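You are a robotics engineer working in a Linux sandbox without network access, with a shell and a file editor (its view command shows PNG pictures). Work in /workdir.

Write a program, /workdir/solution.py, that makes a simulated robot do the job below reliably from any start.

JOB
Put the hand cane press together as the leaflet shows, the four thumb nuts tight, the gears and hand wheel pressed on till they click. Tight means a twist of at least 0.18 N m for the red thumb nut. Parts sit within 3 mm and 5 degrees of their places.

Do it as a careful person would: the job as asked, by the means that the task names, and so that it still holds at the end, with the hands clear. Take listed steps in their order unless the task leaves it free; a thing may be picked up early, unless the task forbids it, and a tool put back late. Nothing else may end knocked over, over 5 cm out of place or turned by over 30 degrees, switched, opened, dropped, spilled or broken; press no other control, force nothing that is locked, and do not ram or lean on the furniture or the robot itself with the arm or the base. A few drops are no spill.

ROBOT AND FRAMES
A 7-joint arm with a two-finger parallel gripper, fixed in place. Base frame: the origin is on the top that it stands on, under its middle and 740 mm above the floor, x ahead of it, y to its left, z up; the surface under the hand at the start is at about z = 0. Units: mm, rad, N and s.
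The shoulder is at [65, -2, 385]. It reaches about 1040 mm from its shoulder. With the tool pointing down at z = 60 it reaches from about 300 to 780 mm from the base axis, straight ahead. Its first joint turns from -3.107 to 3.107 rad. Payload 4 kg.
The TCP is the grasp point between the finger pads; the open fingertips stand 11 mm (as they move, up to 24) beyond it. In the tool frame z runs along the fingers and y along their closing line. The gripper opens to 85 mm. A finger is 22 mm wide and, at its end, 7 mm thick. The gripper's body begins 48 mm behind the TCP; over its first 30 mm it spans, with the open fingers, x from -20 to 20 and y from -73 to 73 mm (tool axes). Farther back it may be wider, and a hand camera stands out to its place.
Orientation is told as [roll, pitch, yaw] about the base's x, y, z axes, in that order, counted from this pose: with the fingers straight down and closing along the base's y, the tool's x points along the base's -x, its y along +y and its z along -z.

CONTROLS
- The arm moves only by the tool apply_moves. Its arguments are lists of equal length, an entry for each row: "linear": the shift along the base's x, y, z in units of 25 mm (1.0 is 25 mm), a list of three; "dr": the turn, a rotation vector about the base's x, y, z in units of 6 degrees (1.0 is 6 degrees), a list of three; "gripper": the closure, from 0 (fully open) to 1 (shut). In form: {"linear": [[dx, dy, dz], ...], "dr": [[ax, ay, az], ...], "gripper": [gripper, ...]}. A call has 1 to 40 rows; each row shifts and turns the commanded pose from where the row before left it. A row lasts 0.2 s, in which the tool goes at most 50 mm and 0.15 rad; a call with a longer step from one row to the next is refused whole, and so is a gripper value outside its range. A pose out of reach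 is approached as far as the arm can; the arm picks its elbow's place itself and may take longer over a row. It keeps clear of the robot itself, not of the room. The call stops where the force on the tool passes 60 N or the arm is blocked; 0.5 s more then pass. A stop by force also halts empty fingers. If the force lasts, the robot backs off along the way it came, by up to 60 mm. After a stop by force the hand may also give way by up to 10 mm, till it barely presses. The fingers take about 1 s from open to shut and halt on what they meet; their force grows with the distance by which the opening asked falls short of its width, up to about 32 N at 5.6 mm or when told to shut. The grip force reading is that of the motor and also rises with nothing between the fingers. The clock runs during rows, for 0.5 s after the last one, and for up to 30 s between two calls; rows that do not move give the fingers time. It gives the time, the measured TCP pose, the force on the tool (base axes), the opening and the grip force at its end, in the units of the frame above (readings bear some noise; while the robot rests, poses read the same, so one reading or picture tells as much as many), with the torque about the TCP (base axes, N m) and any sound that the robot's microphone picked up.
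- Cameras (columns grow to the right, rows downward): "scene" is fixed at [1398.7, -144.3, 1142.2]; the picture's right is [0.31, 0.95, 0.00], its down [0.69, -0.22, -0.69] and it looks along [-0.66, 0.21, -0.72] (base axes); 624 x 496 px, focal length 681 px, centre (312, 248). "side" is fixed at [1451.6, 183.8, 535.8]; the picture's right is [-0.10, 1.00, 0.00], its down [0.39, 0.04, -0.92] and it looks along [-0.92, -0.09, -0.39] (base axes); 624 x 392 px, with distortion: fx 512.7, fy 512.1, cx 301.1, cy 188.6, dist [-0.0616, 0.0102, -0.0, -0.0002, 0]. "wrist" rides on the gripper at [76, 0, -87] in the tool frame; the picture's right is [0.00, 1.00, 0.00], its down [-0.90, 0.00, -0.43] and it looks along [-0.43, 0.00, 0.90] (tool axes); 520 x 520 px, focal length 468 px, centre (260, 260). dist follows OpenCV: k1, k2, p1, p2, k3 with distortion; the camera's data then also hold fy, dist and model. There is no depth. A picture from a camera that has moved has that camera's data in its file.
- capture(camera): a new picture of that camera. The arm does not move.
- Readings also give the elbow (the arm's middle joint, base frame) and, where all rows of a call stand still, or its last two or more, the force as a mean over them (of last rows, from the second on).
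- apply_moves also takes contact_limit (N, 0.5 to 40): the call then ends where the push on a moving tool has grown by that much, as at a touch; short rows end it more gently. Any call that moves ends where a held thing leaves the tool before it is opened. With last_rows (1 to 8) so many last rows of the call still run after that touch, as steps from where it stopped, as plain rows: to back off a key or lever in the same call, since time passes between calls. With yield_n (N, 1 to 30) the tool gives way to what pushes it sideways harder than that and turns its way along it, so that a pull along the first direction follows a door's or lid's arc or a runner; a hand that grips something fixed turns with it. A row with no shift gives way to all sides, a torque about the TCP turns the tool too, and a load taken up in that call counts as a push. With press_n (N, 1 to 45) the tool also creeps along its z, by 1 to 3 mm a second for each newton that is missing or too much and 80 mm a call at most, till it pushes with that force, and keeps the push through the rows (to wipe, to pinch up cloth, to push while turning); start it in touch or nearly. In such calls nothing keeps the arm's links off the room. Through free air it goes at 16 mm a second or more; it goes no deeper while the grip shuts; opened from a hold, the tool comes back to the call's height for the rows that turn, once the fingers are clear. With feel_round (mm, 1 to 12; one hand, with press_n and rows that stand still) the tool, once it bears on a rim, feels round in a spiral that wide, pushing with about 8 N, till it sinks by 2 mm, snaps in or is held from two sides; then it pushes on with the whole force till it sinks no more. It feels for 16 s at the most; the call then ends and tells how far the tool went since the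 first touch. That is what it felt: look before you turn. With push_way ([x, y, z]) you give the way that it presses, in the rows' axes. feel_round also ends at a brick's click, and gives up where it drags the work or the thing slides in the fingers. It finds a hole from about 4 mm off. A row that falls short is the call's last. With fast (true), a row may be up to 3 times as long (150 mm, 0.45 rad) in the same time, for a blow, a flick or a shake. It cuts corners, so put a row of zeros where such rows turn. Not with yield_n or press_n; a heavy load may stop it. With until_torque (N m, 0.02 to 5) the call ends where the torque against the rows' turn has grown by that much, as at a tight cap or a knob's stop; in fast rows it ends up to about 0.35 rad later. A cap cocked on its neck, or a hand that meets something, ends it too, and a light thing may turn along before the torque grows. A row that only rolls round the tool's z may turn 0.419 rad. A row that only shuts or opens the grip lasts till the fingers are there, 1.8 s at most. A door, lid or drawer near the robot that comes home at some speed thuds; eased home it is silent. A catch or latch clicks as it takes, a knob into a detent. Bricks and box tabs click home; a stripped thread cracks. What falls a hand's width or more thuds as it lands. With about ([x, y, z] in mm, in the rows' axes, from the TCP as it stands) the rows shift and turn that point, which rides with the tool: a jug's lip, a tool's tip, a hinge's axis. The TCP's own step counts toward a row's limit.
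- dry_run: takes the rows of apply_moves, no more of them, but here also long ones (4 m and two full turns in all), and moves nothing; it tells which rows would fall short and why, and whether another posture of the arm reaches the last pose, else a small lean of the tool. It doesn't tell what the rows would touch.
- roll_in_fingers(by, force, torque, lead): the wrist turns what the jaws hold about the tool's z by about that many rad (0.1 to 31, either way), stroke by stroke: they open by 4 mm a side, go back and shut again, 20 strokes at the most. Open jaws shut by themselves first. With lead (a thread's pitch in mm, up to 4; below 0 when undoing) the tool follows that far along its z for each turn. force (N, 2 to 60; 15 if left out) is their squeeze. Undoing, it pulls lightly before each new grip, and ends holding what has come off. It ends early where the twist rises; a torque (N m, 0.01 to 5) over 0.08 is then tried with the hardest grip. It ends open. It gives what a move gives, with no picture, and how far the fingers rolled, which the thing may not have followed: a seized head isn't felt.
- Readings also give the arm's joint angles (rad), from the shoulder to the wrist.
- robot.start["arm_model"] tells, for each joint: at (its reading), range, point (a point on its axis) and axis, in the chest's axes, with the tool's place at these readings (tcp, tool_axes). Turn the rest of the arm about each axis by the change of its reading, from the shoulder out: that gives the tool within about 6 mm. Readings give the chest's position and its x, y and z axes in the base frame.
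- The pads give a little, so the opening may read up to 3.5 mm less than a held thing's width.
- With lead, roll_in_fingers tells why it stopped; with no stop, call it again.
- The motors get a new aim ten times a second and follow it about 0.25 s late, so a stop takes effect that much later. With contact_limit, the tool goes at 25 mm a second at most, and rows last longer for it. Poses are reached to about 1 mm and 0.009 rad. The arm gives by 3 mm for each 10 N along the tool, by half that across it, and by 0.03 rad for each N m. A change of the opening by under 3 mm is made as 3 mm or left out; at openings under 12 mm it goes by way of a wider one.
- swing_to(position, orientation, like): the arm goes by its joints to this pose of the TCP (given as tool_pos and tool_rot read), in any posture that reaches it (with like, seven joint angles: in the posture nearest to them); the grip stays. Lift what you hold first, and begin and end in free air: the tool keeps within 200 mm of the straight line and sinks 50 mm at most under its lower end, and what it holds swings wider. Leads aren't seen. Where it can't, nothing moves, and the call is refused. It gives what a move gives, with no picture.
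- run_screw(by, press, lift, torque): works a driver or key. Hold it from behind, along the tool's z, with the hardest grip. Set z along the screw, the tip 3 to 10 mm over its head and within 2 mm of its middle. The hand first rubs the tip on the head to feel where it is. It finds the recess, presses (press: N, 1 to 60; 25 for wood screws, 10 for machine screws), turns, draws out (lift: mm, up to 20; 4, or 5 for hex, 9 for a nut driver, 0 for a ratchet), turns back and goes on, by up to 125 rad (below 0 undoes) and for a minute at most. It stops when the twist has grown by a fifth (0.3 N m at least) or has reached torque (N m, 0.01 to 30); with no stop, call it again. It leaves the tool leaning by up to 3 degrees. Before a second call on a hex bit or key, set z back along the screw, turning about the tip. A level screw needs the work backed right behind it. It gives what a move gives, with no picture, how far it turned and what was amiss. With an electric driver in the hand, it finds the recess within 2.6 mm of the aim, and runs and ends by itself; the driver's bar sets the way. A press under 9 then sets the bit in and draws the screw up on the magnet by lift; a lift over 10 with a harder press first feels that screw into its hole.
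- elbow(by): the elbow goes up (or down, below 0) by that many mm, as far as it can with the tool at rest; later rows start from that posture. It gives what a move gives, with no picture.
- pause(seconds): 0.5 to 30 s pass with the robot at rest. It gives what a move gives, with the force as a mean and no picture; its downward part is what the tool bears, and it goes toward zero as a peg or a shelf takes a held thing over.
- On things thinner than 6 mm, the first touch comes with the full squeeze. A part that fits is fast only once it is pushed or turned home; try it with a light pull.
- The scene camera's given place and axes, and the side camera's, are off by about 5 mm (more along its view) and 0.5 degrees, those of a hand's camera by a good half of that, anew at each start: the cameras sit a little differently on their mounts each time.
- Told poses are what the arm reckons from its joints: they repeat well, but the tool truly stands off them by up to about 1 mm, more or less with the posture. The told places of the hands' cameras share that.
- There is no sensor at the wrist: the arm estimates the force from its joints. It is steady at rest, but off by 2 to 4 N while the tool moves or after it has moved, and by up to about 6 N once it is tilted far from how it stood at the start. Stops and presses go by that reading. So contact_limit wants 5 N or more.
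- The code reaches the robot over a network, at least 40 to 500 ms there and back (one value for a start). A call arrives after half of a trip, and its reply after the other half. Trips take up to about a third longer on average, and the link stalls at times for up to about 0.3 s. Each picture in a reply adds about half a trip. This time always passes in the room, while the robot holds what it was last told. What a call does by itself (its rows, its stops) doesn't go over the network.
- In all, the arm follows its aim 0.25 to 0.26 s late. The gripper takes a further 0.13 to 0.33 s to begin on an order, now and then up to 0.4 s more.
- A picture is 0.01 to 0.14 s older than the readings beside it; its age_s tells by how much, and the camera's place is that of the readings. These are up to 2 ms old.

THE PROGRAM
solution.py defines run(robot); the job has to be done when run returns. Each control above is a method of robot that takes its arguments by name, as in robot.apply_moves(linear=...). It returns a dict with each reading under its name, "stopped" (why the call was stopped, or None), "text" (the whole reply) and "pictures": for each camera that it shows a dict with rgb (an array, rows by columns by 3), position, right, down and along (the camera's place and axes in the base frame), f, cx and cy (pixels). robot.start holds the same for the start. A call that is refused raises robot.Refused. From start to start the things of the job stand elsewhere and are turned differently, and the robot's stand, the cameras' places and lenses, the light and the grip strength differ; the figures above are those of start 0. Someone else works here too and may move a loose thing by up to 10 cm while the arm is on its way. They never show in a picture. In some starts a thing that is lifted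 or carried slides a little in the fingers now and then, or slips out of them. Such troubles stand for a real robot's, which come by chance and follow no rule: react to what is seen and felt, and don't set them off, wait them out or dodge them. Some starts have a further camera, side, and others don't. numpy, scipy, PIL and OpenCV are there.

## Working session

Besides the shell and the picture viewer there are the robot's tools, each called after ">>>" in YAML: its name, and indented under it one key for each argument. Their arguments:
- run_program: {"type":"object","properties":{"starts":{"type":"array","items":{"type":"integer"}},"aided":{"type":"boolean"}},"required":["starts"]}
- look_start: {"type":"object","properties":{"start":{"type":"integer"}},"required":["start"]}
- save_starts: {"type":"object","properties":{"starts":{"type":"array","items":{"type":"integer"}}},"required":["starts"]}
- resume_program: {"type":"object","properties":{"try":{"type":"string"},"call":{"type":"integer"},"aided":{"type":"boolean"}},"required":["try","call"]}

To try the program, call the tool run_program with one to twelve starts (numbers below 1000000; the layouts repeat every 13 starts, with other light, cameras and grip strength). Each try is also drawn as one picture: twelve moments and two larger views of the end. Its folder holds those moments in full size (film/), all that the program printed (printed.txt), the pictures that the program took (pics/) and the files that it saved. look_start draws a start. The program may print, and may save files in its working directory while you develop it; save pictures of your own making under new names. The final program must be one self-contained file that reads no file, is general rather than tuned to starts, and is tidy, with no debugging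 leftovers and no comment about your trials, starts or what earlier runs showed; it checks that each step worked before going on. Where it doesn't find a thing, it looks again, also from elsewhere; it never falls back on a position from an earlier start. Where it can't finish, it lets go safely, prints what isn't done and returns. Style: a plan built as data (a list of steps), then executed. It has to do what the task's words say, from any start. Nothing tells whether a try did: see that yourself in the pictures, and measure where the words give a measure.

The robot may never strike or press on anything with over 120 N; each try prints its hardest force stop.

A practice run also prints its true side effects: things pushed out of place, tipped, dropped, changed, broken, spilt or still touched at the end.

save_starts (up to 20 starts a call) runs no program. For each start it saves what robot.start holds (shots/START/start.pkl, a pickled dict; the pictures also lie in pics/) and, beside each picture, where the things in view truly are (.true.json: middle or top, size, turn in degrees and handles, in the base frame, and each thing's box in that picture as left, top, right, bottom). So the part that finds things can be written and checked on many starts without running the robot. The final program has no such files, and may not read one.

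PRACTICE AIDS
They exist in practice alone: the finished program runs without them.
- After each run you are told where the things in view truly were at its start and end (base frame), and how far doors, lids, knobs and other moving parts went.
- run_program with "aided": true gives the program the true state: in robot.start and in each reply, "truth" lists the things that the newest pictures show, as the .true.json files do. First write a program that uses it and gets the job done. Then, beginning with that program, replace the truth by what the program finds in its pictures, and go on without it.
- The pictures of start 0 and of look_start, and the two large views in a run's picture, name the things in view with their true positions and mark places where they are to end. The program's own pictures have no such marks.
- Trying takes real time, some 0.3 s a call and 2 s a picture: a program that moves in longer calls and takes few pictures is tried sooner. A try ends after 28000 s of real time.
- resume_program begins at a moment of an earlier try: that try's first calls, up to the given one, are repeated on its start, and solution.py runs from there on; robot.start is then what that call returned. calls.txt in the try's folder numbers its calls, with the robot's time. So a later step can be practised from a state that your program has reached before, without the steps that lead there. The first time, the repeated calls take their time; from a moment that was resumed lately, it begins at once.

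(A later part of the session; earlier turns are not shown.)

```bash
cd /workdir && ls -la . src dev runs && cat src/a_geom.py
```

```text
.:
total 44
drwxr-xr-x  9 agent agent 4096 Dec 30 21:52 .
drwxr-xr-x 22 root  root  4096 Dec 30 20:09 ..
drwxr-xr-x  3 agent agent 4096 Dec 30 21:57 dev
drwxr-xr-x  2 agent agent 4096 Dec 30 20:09 pics
drwxr-xr-x 13 agent agent 4096 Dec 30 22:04 runs
drwxr-xr-x 14 agent agent 4096 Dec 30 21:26 shots
-rw-r--r--  1 agent agent 2721 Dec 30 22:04 solution.py
drwxr-xr-x  3 agent agent 4096 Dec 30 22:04 src
drwxr-xr-x  3 agent agent 4096 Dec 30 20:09 start0
drwxr-xr-x  2 agent agent 4096 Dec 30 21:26 v

dev:
total 48
drwxr-xr-x 3 agent agent 4096 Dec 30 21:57 .
drwxr-xr-x 9 agent agent 4096 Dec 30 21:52 ..
drwxr-xr-x 2 agent agent 4096 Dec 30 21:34 __pycache__
-rw-r--r-- 1 agent agent 3038 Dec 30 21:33 base.py
-rw-r--r-- 1 agent agent 1095 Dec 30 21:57 hand.py
-rw-r--r-- 1 agent agent 3231 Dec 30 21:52 m1.py
-rw-r--r-- 1 agent agent 2973 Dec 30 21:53 m1b.py
-rw-r--r-- 1 agent agent 2512 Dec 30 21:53 m2.py
-rw-r--r-- 1 agent agent 2464 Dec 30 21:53 m2b.py
-rw-r--r-- 1 agent agent 5278 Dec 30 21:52 measure.py
-rw-r--r-- 1 agent agent 1120 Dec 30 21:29 mont.py

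runs:
total 52
drwxr-xr-x 13 agent agent 4096 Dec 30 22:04 .
drwxr-xr-x  9 agent agent 4096 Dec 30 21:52 ..
drwxr-xr-x  3 agent agent 4096 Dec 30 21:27 002_start1
drwxr-xr-x  4 agent agent 4096 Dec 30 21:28 003_start1
drwxr-xr-x  4 agent agent 4096 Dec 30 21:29 004_start1
drwxr-xr-x  4 agent agent 4096 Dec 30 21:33 005_start10
drwxr-xr-x  4 agent agent 4096 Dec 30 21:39 006_start0
drwxr-xr-x  4 agent agent 4096 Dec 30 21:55 007_start3
drwxr-xr-x  4 agent agent 4096 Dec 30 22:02 008_start10
drwxr-xr-x  4 agent agent 4096 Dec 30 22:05 009_start13
drwxr-xr-x  4 agent agent 4096 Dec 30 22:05 009_start14
drwxr-xr-x  4 agent agent 4096 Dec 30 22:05 009_start15
drwxr-xr-x  4 agent agent 4096 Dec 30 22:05 009_start18

src:
total 36
drwxr-xr-x 3 agent agent 4096 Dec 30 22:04 .
drwxr-xr-x 9 agent agent 4096 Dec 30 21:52 ..
drwxr-xr-x 2 agent agent 4096 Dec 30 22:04 __pycache__
-rw-r--r-- 1 agent agent 7515 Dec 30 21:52 a_geom.py
-rw-r--r-- 1 agent agent 5448 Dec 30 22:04 b_parts.py
-rw-r--r-- 1 agent agent 7448 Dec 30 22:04 d_arm.py
import itertools
import math

import cv2
import numpy as np
from scipy.spatial.transform import Rotation

# ------------------------------------------------------------------ geometry
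# Poses are 4x4 matrices, lengths are mm, angles are rad.

X, Y, Z = np.eye(3)
RAD = math.pi / 180
norm = np.linalg.norm


def unit(v):
    return np.asarray(v, float) / norm(v)


def pose(place=(0, 0, 0), turn=None):
    T = np.eye(4)
    T[:3, 3] = place
    if turn is not None:
        T[:3, :3] = turn
    return T


def shift(x=0.0, y=0.0, z=0.0):
    return pose((x, y, z))


def spin(axis, angle=1.0):
    return pose(turn=Rotation.from_rotvec(np.asarray(axis, float) * angle).as_matrix())


def inverse(T):
    return pose(-T[:3, :3].T @ T[:3, 3], T[:3, :3].T)


def carry(T, points):
    return np.asarray(points, float) @ T[:3, :3].T + T[:3, 3]


def turn_between(A, B):
    """The rotation vector, in base axes, that turns pose A as pose B."""
    return Rotation.from_matrix(B[:3, :3] @ A[:3, :3].T).as_rotvec()


def nudge(T, step):
    """T shifted by step[:3] and turned about its origin by step[3:], both in its own axes."""
    return T @ shift(*step[:3]) @ spin(step[3:6])


def offset(A, B):
    """The step that nudges A onto B."""
    D = inverse(A) @ B
    return np.r_[D[:3, 3], Rotation.from_matrix(D[:3, :3]).as_rotvec()]


def blend(A, B, share):
    return pose(A[:3, 3] + share * (B[:3, 3] - A[:3, 3]), (spin(turn_between(A, B), share) @ A)[:3, :3])


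def arc(u, v, radius, first, last, count):
    angles = np.linspace(first, last, count)
    return [(u + radius * math.cos(a), v + radius * math.sin(a)) for a in angles]


def circle(radius, u=0.0, v=0.0, count=24):
    return arc(u, v, radius, 0, 2 * math.pi, count + 1)[:-1]


def oblong(u0, u1, v0, v1):
    return [(u0, v0), (u1, v0), (u1, v1), (u0, v1)]


class Prism:
    """An outline, perhaps with holes, drawn out along the x, y or z axis."""

    def __init__(self, axis, low, high, outline, holes=(), drawn=True):
        self.order = {"x": [1, 2, 0], "y": [2, 0, 1], "z": [0, 1, 2]}[axis]
        self.low, self.high = min(low, high), max(low, high)
        self.drawn = drawn
        self.loops = []
        for k, loop in enumerate([outline, *holes]):
            loop = np.array(loop, float)
            ahead = np.roll(loop, -1, 0)
            leftward = np.sum(loop[:, 0] * ahead[:, 1] - loop[:, 1] * ahead[:, 0]) > 0
            self.loops.append(loop if leftward == (k == 0) else loop[::-1])
        self.a = np.vstack(self.loops)
        self.d = np.vstack([np.roll(loop, -1, 0) - loop for loop in self.loops])
        self.least = np.r_[self.a.min(0), self.low]
        self.most = np.r_[self.a.max(0), self.high]

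    def edges(self):
        """Rows of (one end, other end, normal of one face, normal of the other face)."""
        rows = []
        for loop in self.loops:
            along = np.roll(loop, -1, 0) - loop
            out = np.c_[along[:, 1], -along[:, 0], np.zeros(len(loop))] / norm(along, axis=1)[:, None]
            for k, corner in enumerate(loop):
                for w, cap in ((self.low, -Z), (self.high, Z)):
                    rows.append([np.r_[corner, w], np.r_[corner + along[k], w], out[k], cap])
                rows.append([np.r_[corner, self.low], np.r_[corner, self.high], out[k], out[k - 1]])
        return np.array(rows)[:, :, np.argsort(self.order)]

    def covers(self, flat):
        u, v = flat[:, :1] - self.a[:, 0], flat[:, 1:2] - self.a[:, 1]
        spans = (v < 0) != (v < self.d[:, 1])
        left = (u * self.d[:, 1] - v * self.d[:, 0]) * self.d[:, 1] < 0
        return (spans & left).sum(1) % 2 == 1

    def blocks(self, points, eye):
        """Which lines from the points to the eye pass through the prism."""
        start = points[:, self.order]
        way = eye[self.order] - start + 1e-9
        t0, t1 = (self.least - start) / way, (self.most - start) / way
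        enter = np.maximum(np.minimum(t0, t1).max(1), 0)
        leave = np.minimum(np.maximum(t0, t1).min(1), 1)
        hit = enter < leave
        k = np.flatnonzero(hit)
        if len(k) and len(self.a) > 4:
            p = start[k, :2] + way[k, :2] * (enter[k, None] + 1e-7)
            e = way[k, :2] * (leave[k] - enter[k])[:, None]
            u, v = self.a[:, 0] - p[:, :1], self.a[:, 1] - p[:, 1:]
            det = e[:, :1] * self.d[:, 1] - e[:, 1:] * self.d[:, 0] + 1e-12
            s = (u * self.d[:, 1] - v * self.d[:, 0]) / det
            t = (u * e[:, 1:] - v * e[:, :1]) / det
            hit[k] = ((s > 0) & (s < 1) & (t >= 0) & (t < 1)).any(1) | self.covers(p)
        return hit

    def distance(self, points, cap):
        """How far the nearest point is from the prism (below 0 inside), or cap if that is less."""
        p = points[:, self.order]
        p = p[((p > self.least - cap) & (p < self.most + cap)).all(1)]
        if not len(p):
            return cap
        r = p[:, None, :2] - self.a
        t = np.clip((r * self.d).sum(2) / (self.d ** 2).sum(1), 0, 1)
        side = norm(r - t[..., None] * self.d, axis=2).min(1) * np.where(self.covers(p), -1, 1)
        end = np.maximum(self.low - p[:, 2], p[:, 2] - self.high)
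        far = np.hypot(np.maximum(side, 0), np.maximum(end, 0)) + np.minimum(np.maximum(side, end), 0)
        return min(cap, far.min())


def box(x0, x1, y0, y1, z0, z1, drawn=True):
    return Prism("z", z0, z1, oblong(x0, x1, y0, y1), drawn=drawn)


def rod(axis, low, high, radius, u=0.0, v=0.0, bore=0.0, count=24, drawn=True):
    holes = [circle(bore, u, v)] if bore else []
    return Prism(axis, low, high, circle(radius, u, v, count), holes, drawn)


class Shape:
    """A solid made of prisms, with points strung along its edges."""

    def __init__(self, prisms, spacing=2.0):
        self.prisms = prisms
        self.edges = np.vstack([p.edges() for p in prisms if p.drawn])
        length = norm(self.edges[:, 1] - self.edges[:, 0], axis=1)
        counts = np.maximum(1, np.round(length / spacing)).astype(int)
        self.index = np.repeat(np.arange(len(counts)), counts)
        self.share = np.concatenate([(np.arange(n) + 0.5) / n for n in counts])[:, None]
        ends = self.edges[self.index]
        self.points = ends[:, 0] + self.share * (ends[:, 1] - ends[:, 0])
        self.tangents = (ends[:, 1] - ends[:, 0]) / length[self.index, None]
        self.faces = ends[:, 2:]
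        self.sharp = (ends[:, 2] * ends[:, 3]).sum(1) < 0.85
        self.lifted = self.points + 0.15 * self.faces.sum(1)
        self.corners = np.unique(np.vstack([p.edges()[:, 0] for p in prisms]).round(2), axis=0)
        self.middle = (self.corners.min(0) + self.corners.max(0)) / 2
        self.radius = norm(self.corners - self.middle, axis=1).max()

    def blocks(self, points, eye):
        hit = np.zeros(len(points), bool)
        for prism in self.prisms:
            hit |= prism.blocks(points, eye)
        return hit

    def seen_from(self, eye):
        """The edge points that show from a place in the shape's own axes, and which are on its outline."""
        facing = ((eye - self.points)[:, None] * self.faces).sum(2) > 0
        outline = facing[:, 0] != facing[:, 1]
        k = np.flatnonzero(outline | (self.sharp & facing[:, 0]))
        k = k[~self.blocks(self.lifted[k], eye)]
        return k, outline[k]

    def distance(self, points, cap):
        points = points[norm(points - self.middle, axis=1) < self.radius + cap]
        return min([p.distance(points, cap) for p in self.prisms]) if len(points) else cap
```

```bash
cd /workdir && cat src/b_parts.py && cat src/d_arm.py && cat solution.py
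```

```text
from a_geom import *  # part

# --------------------------------------------------------------------- parts
# Each part is modelled in the axes that it has in the finished press: x along
# the rollers toward the hand wheel, -y toward the red label, z up.

POST_X, STUD_Y = 64.8, 27.0
BASE_TOP, SLOT_FLOOR, POST_TOP, STUD_TOP = 14.0, 62.3, 168.0, 190.0
BOARD_TOP = 8.0
TEETH = 20
SIDES = (1, -1)


def frame_shape():
    prisms = [box(-95, 95, -85, 85, 2.2, BASE_TOP), box(-45.5, 45.5, -83, -70.2, BASE_TOP, BASE_TOP + 0.2)]
    for s in SIDES:
        inner, outer = s * (POST_X - 6.8), s * (POST_X + 6.8)
        wall = [(-60, BASE_TOP), (60, BASE_TOP), (39.2, SLOT_FLOOR), (-39.2, SLOT_FLOOR)]
        prisms += [Prism("x", inner, outer, wall), box(-44.8, 44.8, s * 54.5, s * 59, BASE_TOP, 20.3)]
        for t in SIDES:
            prisms.append(box(inner, outer, t * 15.2, t * 39, SLOT_FLOOR, POST_TOP))
            prisms.append(rod("z", POST_TOP, STUD_TOP - 0.5, 2.7, s * POST_X, t * STUD_Y, count=16))
    return Shape(prisms, 3)


def bearing_shape(height, notch_below, notch_above):
    def outline(half):
        below = arc(0, 0, 7.5, math.pi, 0, 9) if notch_below else []
        above = arc(0, height, 7.5, 0, -math.pi, 9) if notch_above else []
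        return [(-half, 0), *below, (half, 0), (half, height), *above, (-half, height)]

    flanges = [Prism("x", s * 7.75, s * 11, outline(19)) for s in SIDES]
    return Shape([Prism("x", -7.75, 7.75, outline(14.5)), *flanges], 1.5)


def pan_shape():
    def outline(a, b, r):
        corners = enumerate([(1, 1), (-1, 1), (-1, -1), (1, -1)])
        return [p for k, (s, t) in corners
                for p in arc(s * (a - r), t * (b - r), r, k * math.pi / 2, (k + 1) * math.pi / 2, 5)]

    wall = Prism("z", 0, 22.5, outline(50.5, 51.6, 4), [outline(49.1, 50.2, 3)])
    handles = [box(-10.2, 10.2, s * 51.6, s * 67.8, 11.5, 22.6) for s in SIDES]
    return Shape([wall, box(-48, 48, -49, 49, 0, 2, drawn=False), *handles], 3)


def sieve_shape():
    tabs = [box(-11, 11, s * 44.4, s * 50.3, 8.2, 20.3) for s in SIDES]
    return Shape([box(-50.9, 50.9, -51.8, 51.8, 6.2, 8.2), box(-47, 47, -47.6, 47.6, 0, 6.2),
                  box(-42.2, 42.2, -40.2, 40.2, 8.2, 8.3), *tabs], 3)


def roller_shape(end):
    return Shape([rod("x", -51.1, 51.1, 21.6, count=36), rod("x", -77, -51.1, 6.95),
                  rod("x", 51.1, end, 6.95), rod("x", 77.5, 80.5, 10.4)], 2.5)


def gear_shape():
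    flank = ((20.85, -1.9), (24.5, -1.05), (24.5, 1.05), (20.85, 1.9))
    outline = [(r * math.sin(a + w / r), r * math.cos(a + w / r))
               for a in np.arange(TEETH) * 2 * math.pi / TEETH for r, w in flank]
    return Shape([Prism("x", -6, 6, outline, [circle(7.3)])], 2.5)


def wheel_shape():
    rim = Prism("x", -5.8, 5.8, circle(57.7, count=48), [circle(48, count=48)])
    spokes = [rod(axis, s * 15.5, s * 48.3, 4.3, count=12) for axis in "yz" for s in SIDES]
    return Shape([rim, rod("x", -10, 10, 15.9, bore=7.25), rod("x", 10, 28.3, 7.7, 0, 50), *spokes], 3)


def leaflet_shape():
    lean = np.array([math.cos(60 * RAD), math.sin(60 * RAD)])
    back = np.array([lean[1], -lean[0]]) * 3
    sheet = Prism("x", -202, 202, [(0, 2), (0, 2) + back, lean * 302 + back, lean * 302])
    return Shape([sheet, Prism("x", -4, 4, [(20, 2), (170, 2), (140, 225)], drawn=False)], 8)


def half_turns(*axes):
    return [np.eye(4)] + [spin(axis, math.pi) for axis in axes]


def about(point, turns):
    return [shift(*point) @ turn @ shift(*-np.asarray(point, float)) for turn in turns]


def round_about(axis, count):
    return [spin(axis, k * 2 * math.pi / count) for k in range(count)]


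class Kind:
    """A sort of thing: its shape, its colour, the turns that map it onto itself, and how it can lie."""

    def __init__(self, name, shape, colour, twins=None, ups=(Z,), yaws=36):
        self.name, self.shape, self.colour = name, shape, colour
        self.twins = twins or [np.eye(4)]
        self.ups = [np.asarray(up, float) for up in ups]
        self.yaws = yaws
        self.templates = {}
        self.grips = []


FRAME = Kind("frame", frame_shape(), "green")
PAN = Kind("juice pan", pan_shape(), "steel", half_turns(Z))
SIEVE = Kind("pulp sieve", sieve_shape(), "steel", half_turns(Z))
BRONZE = Kind("bronze bearing", bearing_shape(20, False, True), "brass", half_turns(Z), (Z, X, -Z, Y), 24)
WHITE = Kind("white spacer bearing", bearing_shape(46, True, True), "white",
             about((0, 0, 23), half_turns(X, Y, Z)), (Z, X, Y), 24)
BLACK = Kind("black pressure bearing", bearing_shape(37, True, False), "black", half_turns(Z), (Z, X, -Z, Y), 24)
YOKE = Kind("yoke", Shape([Prism("z", 0, 10.5, oblong(-11, 11, -40, 40), [circle(3.7, 0, s * STUD_Y) for s in SIDES])]),
            "green", about((0, 0, 5.25), half_turns(X, Y, Z)), (Z, X))
NUT = Kind("thumb nut", Shape([rod("z", 4, 14.8, 12.3, bore=3), rod("z", 0, 4, 7)], 1.5), "red",
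           round_about(Z, 24), (Z, -Z, X), 12)
GROOVED = Kind("grooved roller", roller_shape(92.4), "steel", round_about(X, 24), yaws=72)
FLUTED = Kind("fluted roller", roller_shape(114.4), "steel", round_about(X, 24), yaws=72)
GEAR_TWINS = [a @ b for a in round_about(X, TEETH) for b in half_turns(Z)]
BRASS_GEAR = Kind("brass gear", gear_shape(), "brass", GEAR_TWINS, (Z, X))
BLACK_GEAR = Kind("black gear", gear_shape(), "black", GEAR_TWINS, (Z, X))
WHEEL = Kind("hand wheel", wheel_shape(), "red", ups=(Z, X, -X))
from b_parts import *  # part

# ----------------------------------------------------------------------- arm

OPEN_GAP = 85.0
TOOL_DOWN = np.diag([-1.0, 1.0, -1.0])
LENS = pose((76, 0, -87), np.c_[Y, unit([-0.902, 0, -0.432]), unit([-0.432, 0, 0.902])])
HAND_SHAPES = {}


def fingertip(gap):
    """How far the fingertips stand beyond the TCP at an opening."""
    return math.sqrt(57 ** 2 - (gap / 2 - 5.2) ** 2) - 32.1


def hand_shape(gap):
    """The gripper, its camera and the wrist, in tool axes."""
    gap = round(gap)
    if gap not in HAND_SHAPES:
        half, tip, spread = gap / 2, fingertip(gap), gap / OPEN_GAP
        bend = np.array([62 + 7 * spread, -62 - 26 * spread])
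        prisms = [box(-20, 20, -42, 42, -105, -48), rod("z", -260, -103, 39, count=12),
                  rod("z", -355, -260, 52, count=12), box(-56, -30, -18, 18, -122, -84),
                  Prism("y", -14, 14, [(-83, 87), (-95, 62), (-118, 36), (-128, 36), (-119, 73), (-107, 99)]),
                  box(33, 80, -47, 47, -170, -143)]
        for s in SIDES:
            pad = [(half, tip), (half + 7, tip), (half + 14, tip - 9), (half + 14, tip - 36), (half, tip - 38)]
            link = [(half, tip - 38), (half + 14, tip - 36), (half + 31, tip - 42), bend, bend - (4, 8), (30, -98)]
            knuckle = [(half + 2, tip - 50), (half + 14, tip - 50), (19, -82), (7, -82)]
            for outline, width in ((pad, 11), (link, 14), (knuckle, 19.5)):
                prisms.append(Prism("x", -width, width, [(s * y, z) for y, z in outline]))
        HAND_SHAPES[gap] = Shape(prisms, 5)
    return HAND_SHAPES[gap]


def wrap(angle):
    return (angle + math.pi) % (2 * math.pi) - math.pi


def tip_onto(a, b):
    """The least turn that takes direction a onto direction b."""
    axis = np.cross(a, b)
    if norm(axis) < 1e-9:
        return np.eye(4) if a @ b > 0 else spin(unit(np.cross(a, X if abs(a[0]) < 0.9 else Y)), math.pi)
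    return spin(unit(axis), math.atan2(norm(axis), a @ b))


class Trouble(Exception):
    """A step did not go as planned."""


class Slipped(Trouble):
    """The held thing left the fingers."""


class Arm:
    """Moves the tool, and keeps both the pose asked for (aim) and the pose reached (now)."""

    def __init__(self, robot):
        self.robot = robot
        self.closure = 0.0
        self.read(robot.start)
        self.aim = self.now
        model = robot.start["arm_model"]
        points = np.array(model["point"])
        chest = np.array(robot.start["chest position"])
        self.column = points[0, :2] + chest[:2]
        self.shoulder_height = points[1, 2] + chest[2]
        self.upper, self.lower = norm(points[3] - points[1]), norm(points[5] - points[3])
        self.hand_length = norm(np.array(model["tcp"]) - points[5])

    def read(self, reply):
        self.reply = reply
        self.now = pose(reply["tool_pos"], Rotation.from_euler("xyz", reply["tool_rot"]).as_matrix() @ TOOL_DOWN)
        self.force = np.array(reply["ft_force"])
        self.gap = reply["finger_gap"]
        return reply

    def posture(self, T):
        """With the elbow up: (reach to spare, bend of the wrist, roll of the hand, elbow's place, wrist's place)."""
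        wrist = T[:3, 3] - self.hand_length * T[:3, 2]
        shoulder = np.r_[self.column, self.shoulder_height]
        span = norm(wrist - shoulder)
        way = (wrist - shoulder) / span
        along = min(self.upper, (self.upper ** 2 - self.lower ** 2 + span ** 2) / (2 * span))
        side = unit(np.cross(Z, way))
        elbow = shoulder + along * way + math.sqrt(max(0, self.upper ** 2 - along ** 2)) * np.cross(way, side)
        forearm = unit(wrist - elbow)
        hinge = np.cross(forearm, T[:3, 2])
        bend = math.atan2(norm(hinge), forearm @ T[:3, 2])
        roll = math.atan2(-hinge @ T[:3, 0], -hinge @ T[:3, 1])
        spare = min(self.upper + self.lower - span, span - 235)
        return spare, bend if hinge @ side > -0.35 * norm(hinge) else -bend, roll, elbow, wrist

    def strain(self, T):
        """How awkward a tool pose is for the arm: 0 at ease, infinite out of reach."""
        spare, bend, roll = self.posture(T)[:3]
        if spare < 6 or not 0.15 < bend < 1.98:
            return math.inf
        return (max(0, 45 - spare) / 20 + max(0, 0.45 - bend) * 6 + max(0, bend - 1.75) * 5
                + max(0, abs(roll) - 2.6) * 2)

    def rows(self, poses):
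        steps = list(zip([self.aim, *poses], poses))
        return {"linear": [((b[:3, 3] - a[:3, 3]) / 25).tolist() for a, b in steps],
                "dr": [(turn_between(a, b) / (6 * RAD)).tolist() for a, b in steps],
                "gripper": [self.closure] * len(steps)}

    def follow(self, poses, **options):
        """Runs through the poses; gives None, or why the robot stopped on the way."""
        for k in range(0, len(poses), 40):
            batch = poses[k:k + 40]
            start = self.aim
            stopped = self.read(self.robot.apply_moves(**self.rows(batch), **options))["stopped"]
            self.aim = batch[-1]
            if stopped and "row's line" in stopped:
                path = [start, *batch]
                self.aim = min((blend(a, b, s) for a, b in zip(path, path[1:]) for s in np.linspace(0, 1, 9)),
                               key=lambda T: norm(T[:3, 3] - self.now[:3, 3]))
            elif stopped or "press_n" in options or "yield_n" in options:
                self.aim = self.now
            if stopped:
                return stopped
        return None

    def line(self, goal, pace=30.0, rest=0, **options):
        """Goes straight to a pose, by so many mm a row."""
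        count = math.ceil(max(norm(goal[:3, 3] - self.aim[:3, 3]) / pace,
                              norm(turn_between(self.aim, goal)) / 0.12, 1))
        return self.follow([blend(self.aim, goal, (k + 1) / count) for k in range(count)] + [goal] * rest, **options)

    def sweep(self, start, goal, places):
        """Poses at the given places that turn from start to goal the way round that the last joint allows."""
        lean = Rotation.from_matrix(tip_onto(start[:3, 2], goal[:3, 2])[:3, :3]).as_rotvec()
        rest = (inverse(spin(lean) @ start) @ goal)[:3, :3]
        twist = math.atan2(rest[1, 0], rest[0, 0])
        best = None
        for angle in (twist, twist - math.copysign(2 * math.pi, twist)):
            shares = np.arange(len(places) + 1) / len(places)
            poses = [pose(p, (spin(lean, s) @ start @ spin(Z, s * angle))[:3, :3])
                     for p, s in zip([start[:3, 3], *places], shares)]
            rolls = np.unwrap([self.posture(T)[2] for T in poses])
            rolls += 2 * math.pi * round((self.reply["joint angles"][6] - rolls[0]) / (2 * math.pi))
            cost = abs(angle) + 100 * max(0, abs(rolls[-1]) - math.pi - 0.02)
            if best is None or cost < best[0]:
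                best = cost, poses[1:]
        return best[1]

    def in_steps(self, corners, pace):
        """Rows along a chain of poses, each no longer than the robot takes."""
        poses = []
        for a, b in zip(corners, corners[1:]):
            count = math.ceil(max(norm(b[:3, 3] - a[:3, 3]) / pace, norm(turn_between(a, b)) / 0.145, 1e-6))
            poses += [blend(a, b, (k + 1) / count) for k in range(count)]
        return poses

    def set_gap(self, gap):
        self.closure = float(np.clip(1 - gap / OPEN_GAP, 0, 1))
        return self.follow([self.aim])
import sys,pickle,time; sys.path.insert(0,'/workdir/src')
from d_arm import *
def run(robot):
    t0=time.time()
    a=Arm(robot); tr=robot.start['truth']
    print('roll',round(a.posture(a.now)[2],2),a.reply['joint angles'][6])
    rs=[t for t in tr if 'grooved' in t['name']][0]; fr=tr[0]
    TT=shift(*rs['centre'][:2])@spin(Z,(rs['yaw']-90)*RAD)
    shots=[]
    def travel(G):
        S=a.aim; h=max(S[2,3],G[2,3],310)
        A=shift(0,0,h-S[2,3])@S; B=shift(0,0,h-G[2,3])@G
        pa,pb=A[:2,3]-a.column,B[:2,3]-a.column
        a0=math.atan2(pa[1],pa[0]); a1=math.atan2(pb[1],pb[0])
        pl=[np.r_[a.column+(norm(pa)*(1-s)+norm(pb)*s)*np.array([math.cos(a0+(a1-a0)*s),math.sin(a0+(a1-a0)*s)]),h] for s in np.linspace(0,1,7)[1:]]
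        st=a.follow(a.in_steps([S,A]+a.sweep(A,B,pl)+[G],45)+[G])
        e=norm(a.now[:3,3]-G[:3,3]); ps=a.posture(G)
        if st or e>3: print('travel',st,round(e),np.round(ps[:3],2),a.reply['joint angles']); a.aim=a.now
        return ps
    def look(name,target,dist,azs,els=(64.4,)):
        best=None
        for az,c in azs:
          for el in els:
            for back in (0,12,25):
                al=np.array([math.cos(az)*math.cos(el*RAD),math.sin(az)*math.cos(el*RAD),-math.sin(el*RAD)])
                r=np.array([-math.sin(az),math.cos(az),0]); C=pose(target-al*dist,np.c_[r,np.cross(al,r),al])
                out=unit(np.r_[target[:2],0]); C=about(target,[spin(np.cross(out,Z),back*RAD)])[0]@C
                G=C@inverse(LENS); k=a.strain(G)+c+back/15+abs(el-64.4)/20
                if best is None or k<best[0]: best=(k,G)
        if best[0]>50: print(name,'none'); return
        ps=travel(best[1]); o=robot.capture(camera='wrist')
        shots.append(dict(name=name,pic=o['pictures']['wrist'],o={k:v for k,v in a.reply.items() if k not in('pictures','truth')},ps=ps))
    def rel(t,*d): z=math.atan2(t[1],t[0]); return [(z+(x+e)*RAD,abs(e)/40) for x in d for e in (0,-20,20,-40,40)]
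    b1=carry(TT,[-560,-65,10]); b2=carry(TT,[10,-45,10])
    if robot.start['tool_pos'][2]>0:
        F=np.array(fr['centre'],float)
        for n,t in (('b1',b1),('b2',b2)):
            look(n+'a',t,470,rel(t,60)); look(n+'b',t,470,rel(t,-60))
        for k,d in enumerate((-100,180,100)): look(f'f{k}',F,330,rel(F,d))
        seen=set()
        for t in tr[1:]:
            if (t['tilt']>5 and t['tilt']!=90) or t['name'] not in seen or ('white' in t['name'] and t['foot_top_z'][0]<4):
                seen.add(t['name']); c=np.array(t['centre'],float)
                look('p',c,260 if max(t['size'])>90 else 200,rel(c,90,-90,180))
    pickle.dump(dict(shots=shots,truth=tr,start={k:v for k,v in robot.start.items()}),open('shots.pkl','wb'))
    print(time.time()-t0)
```

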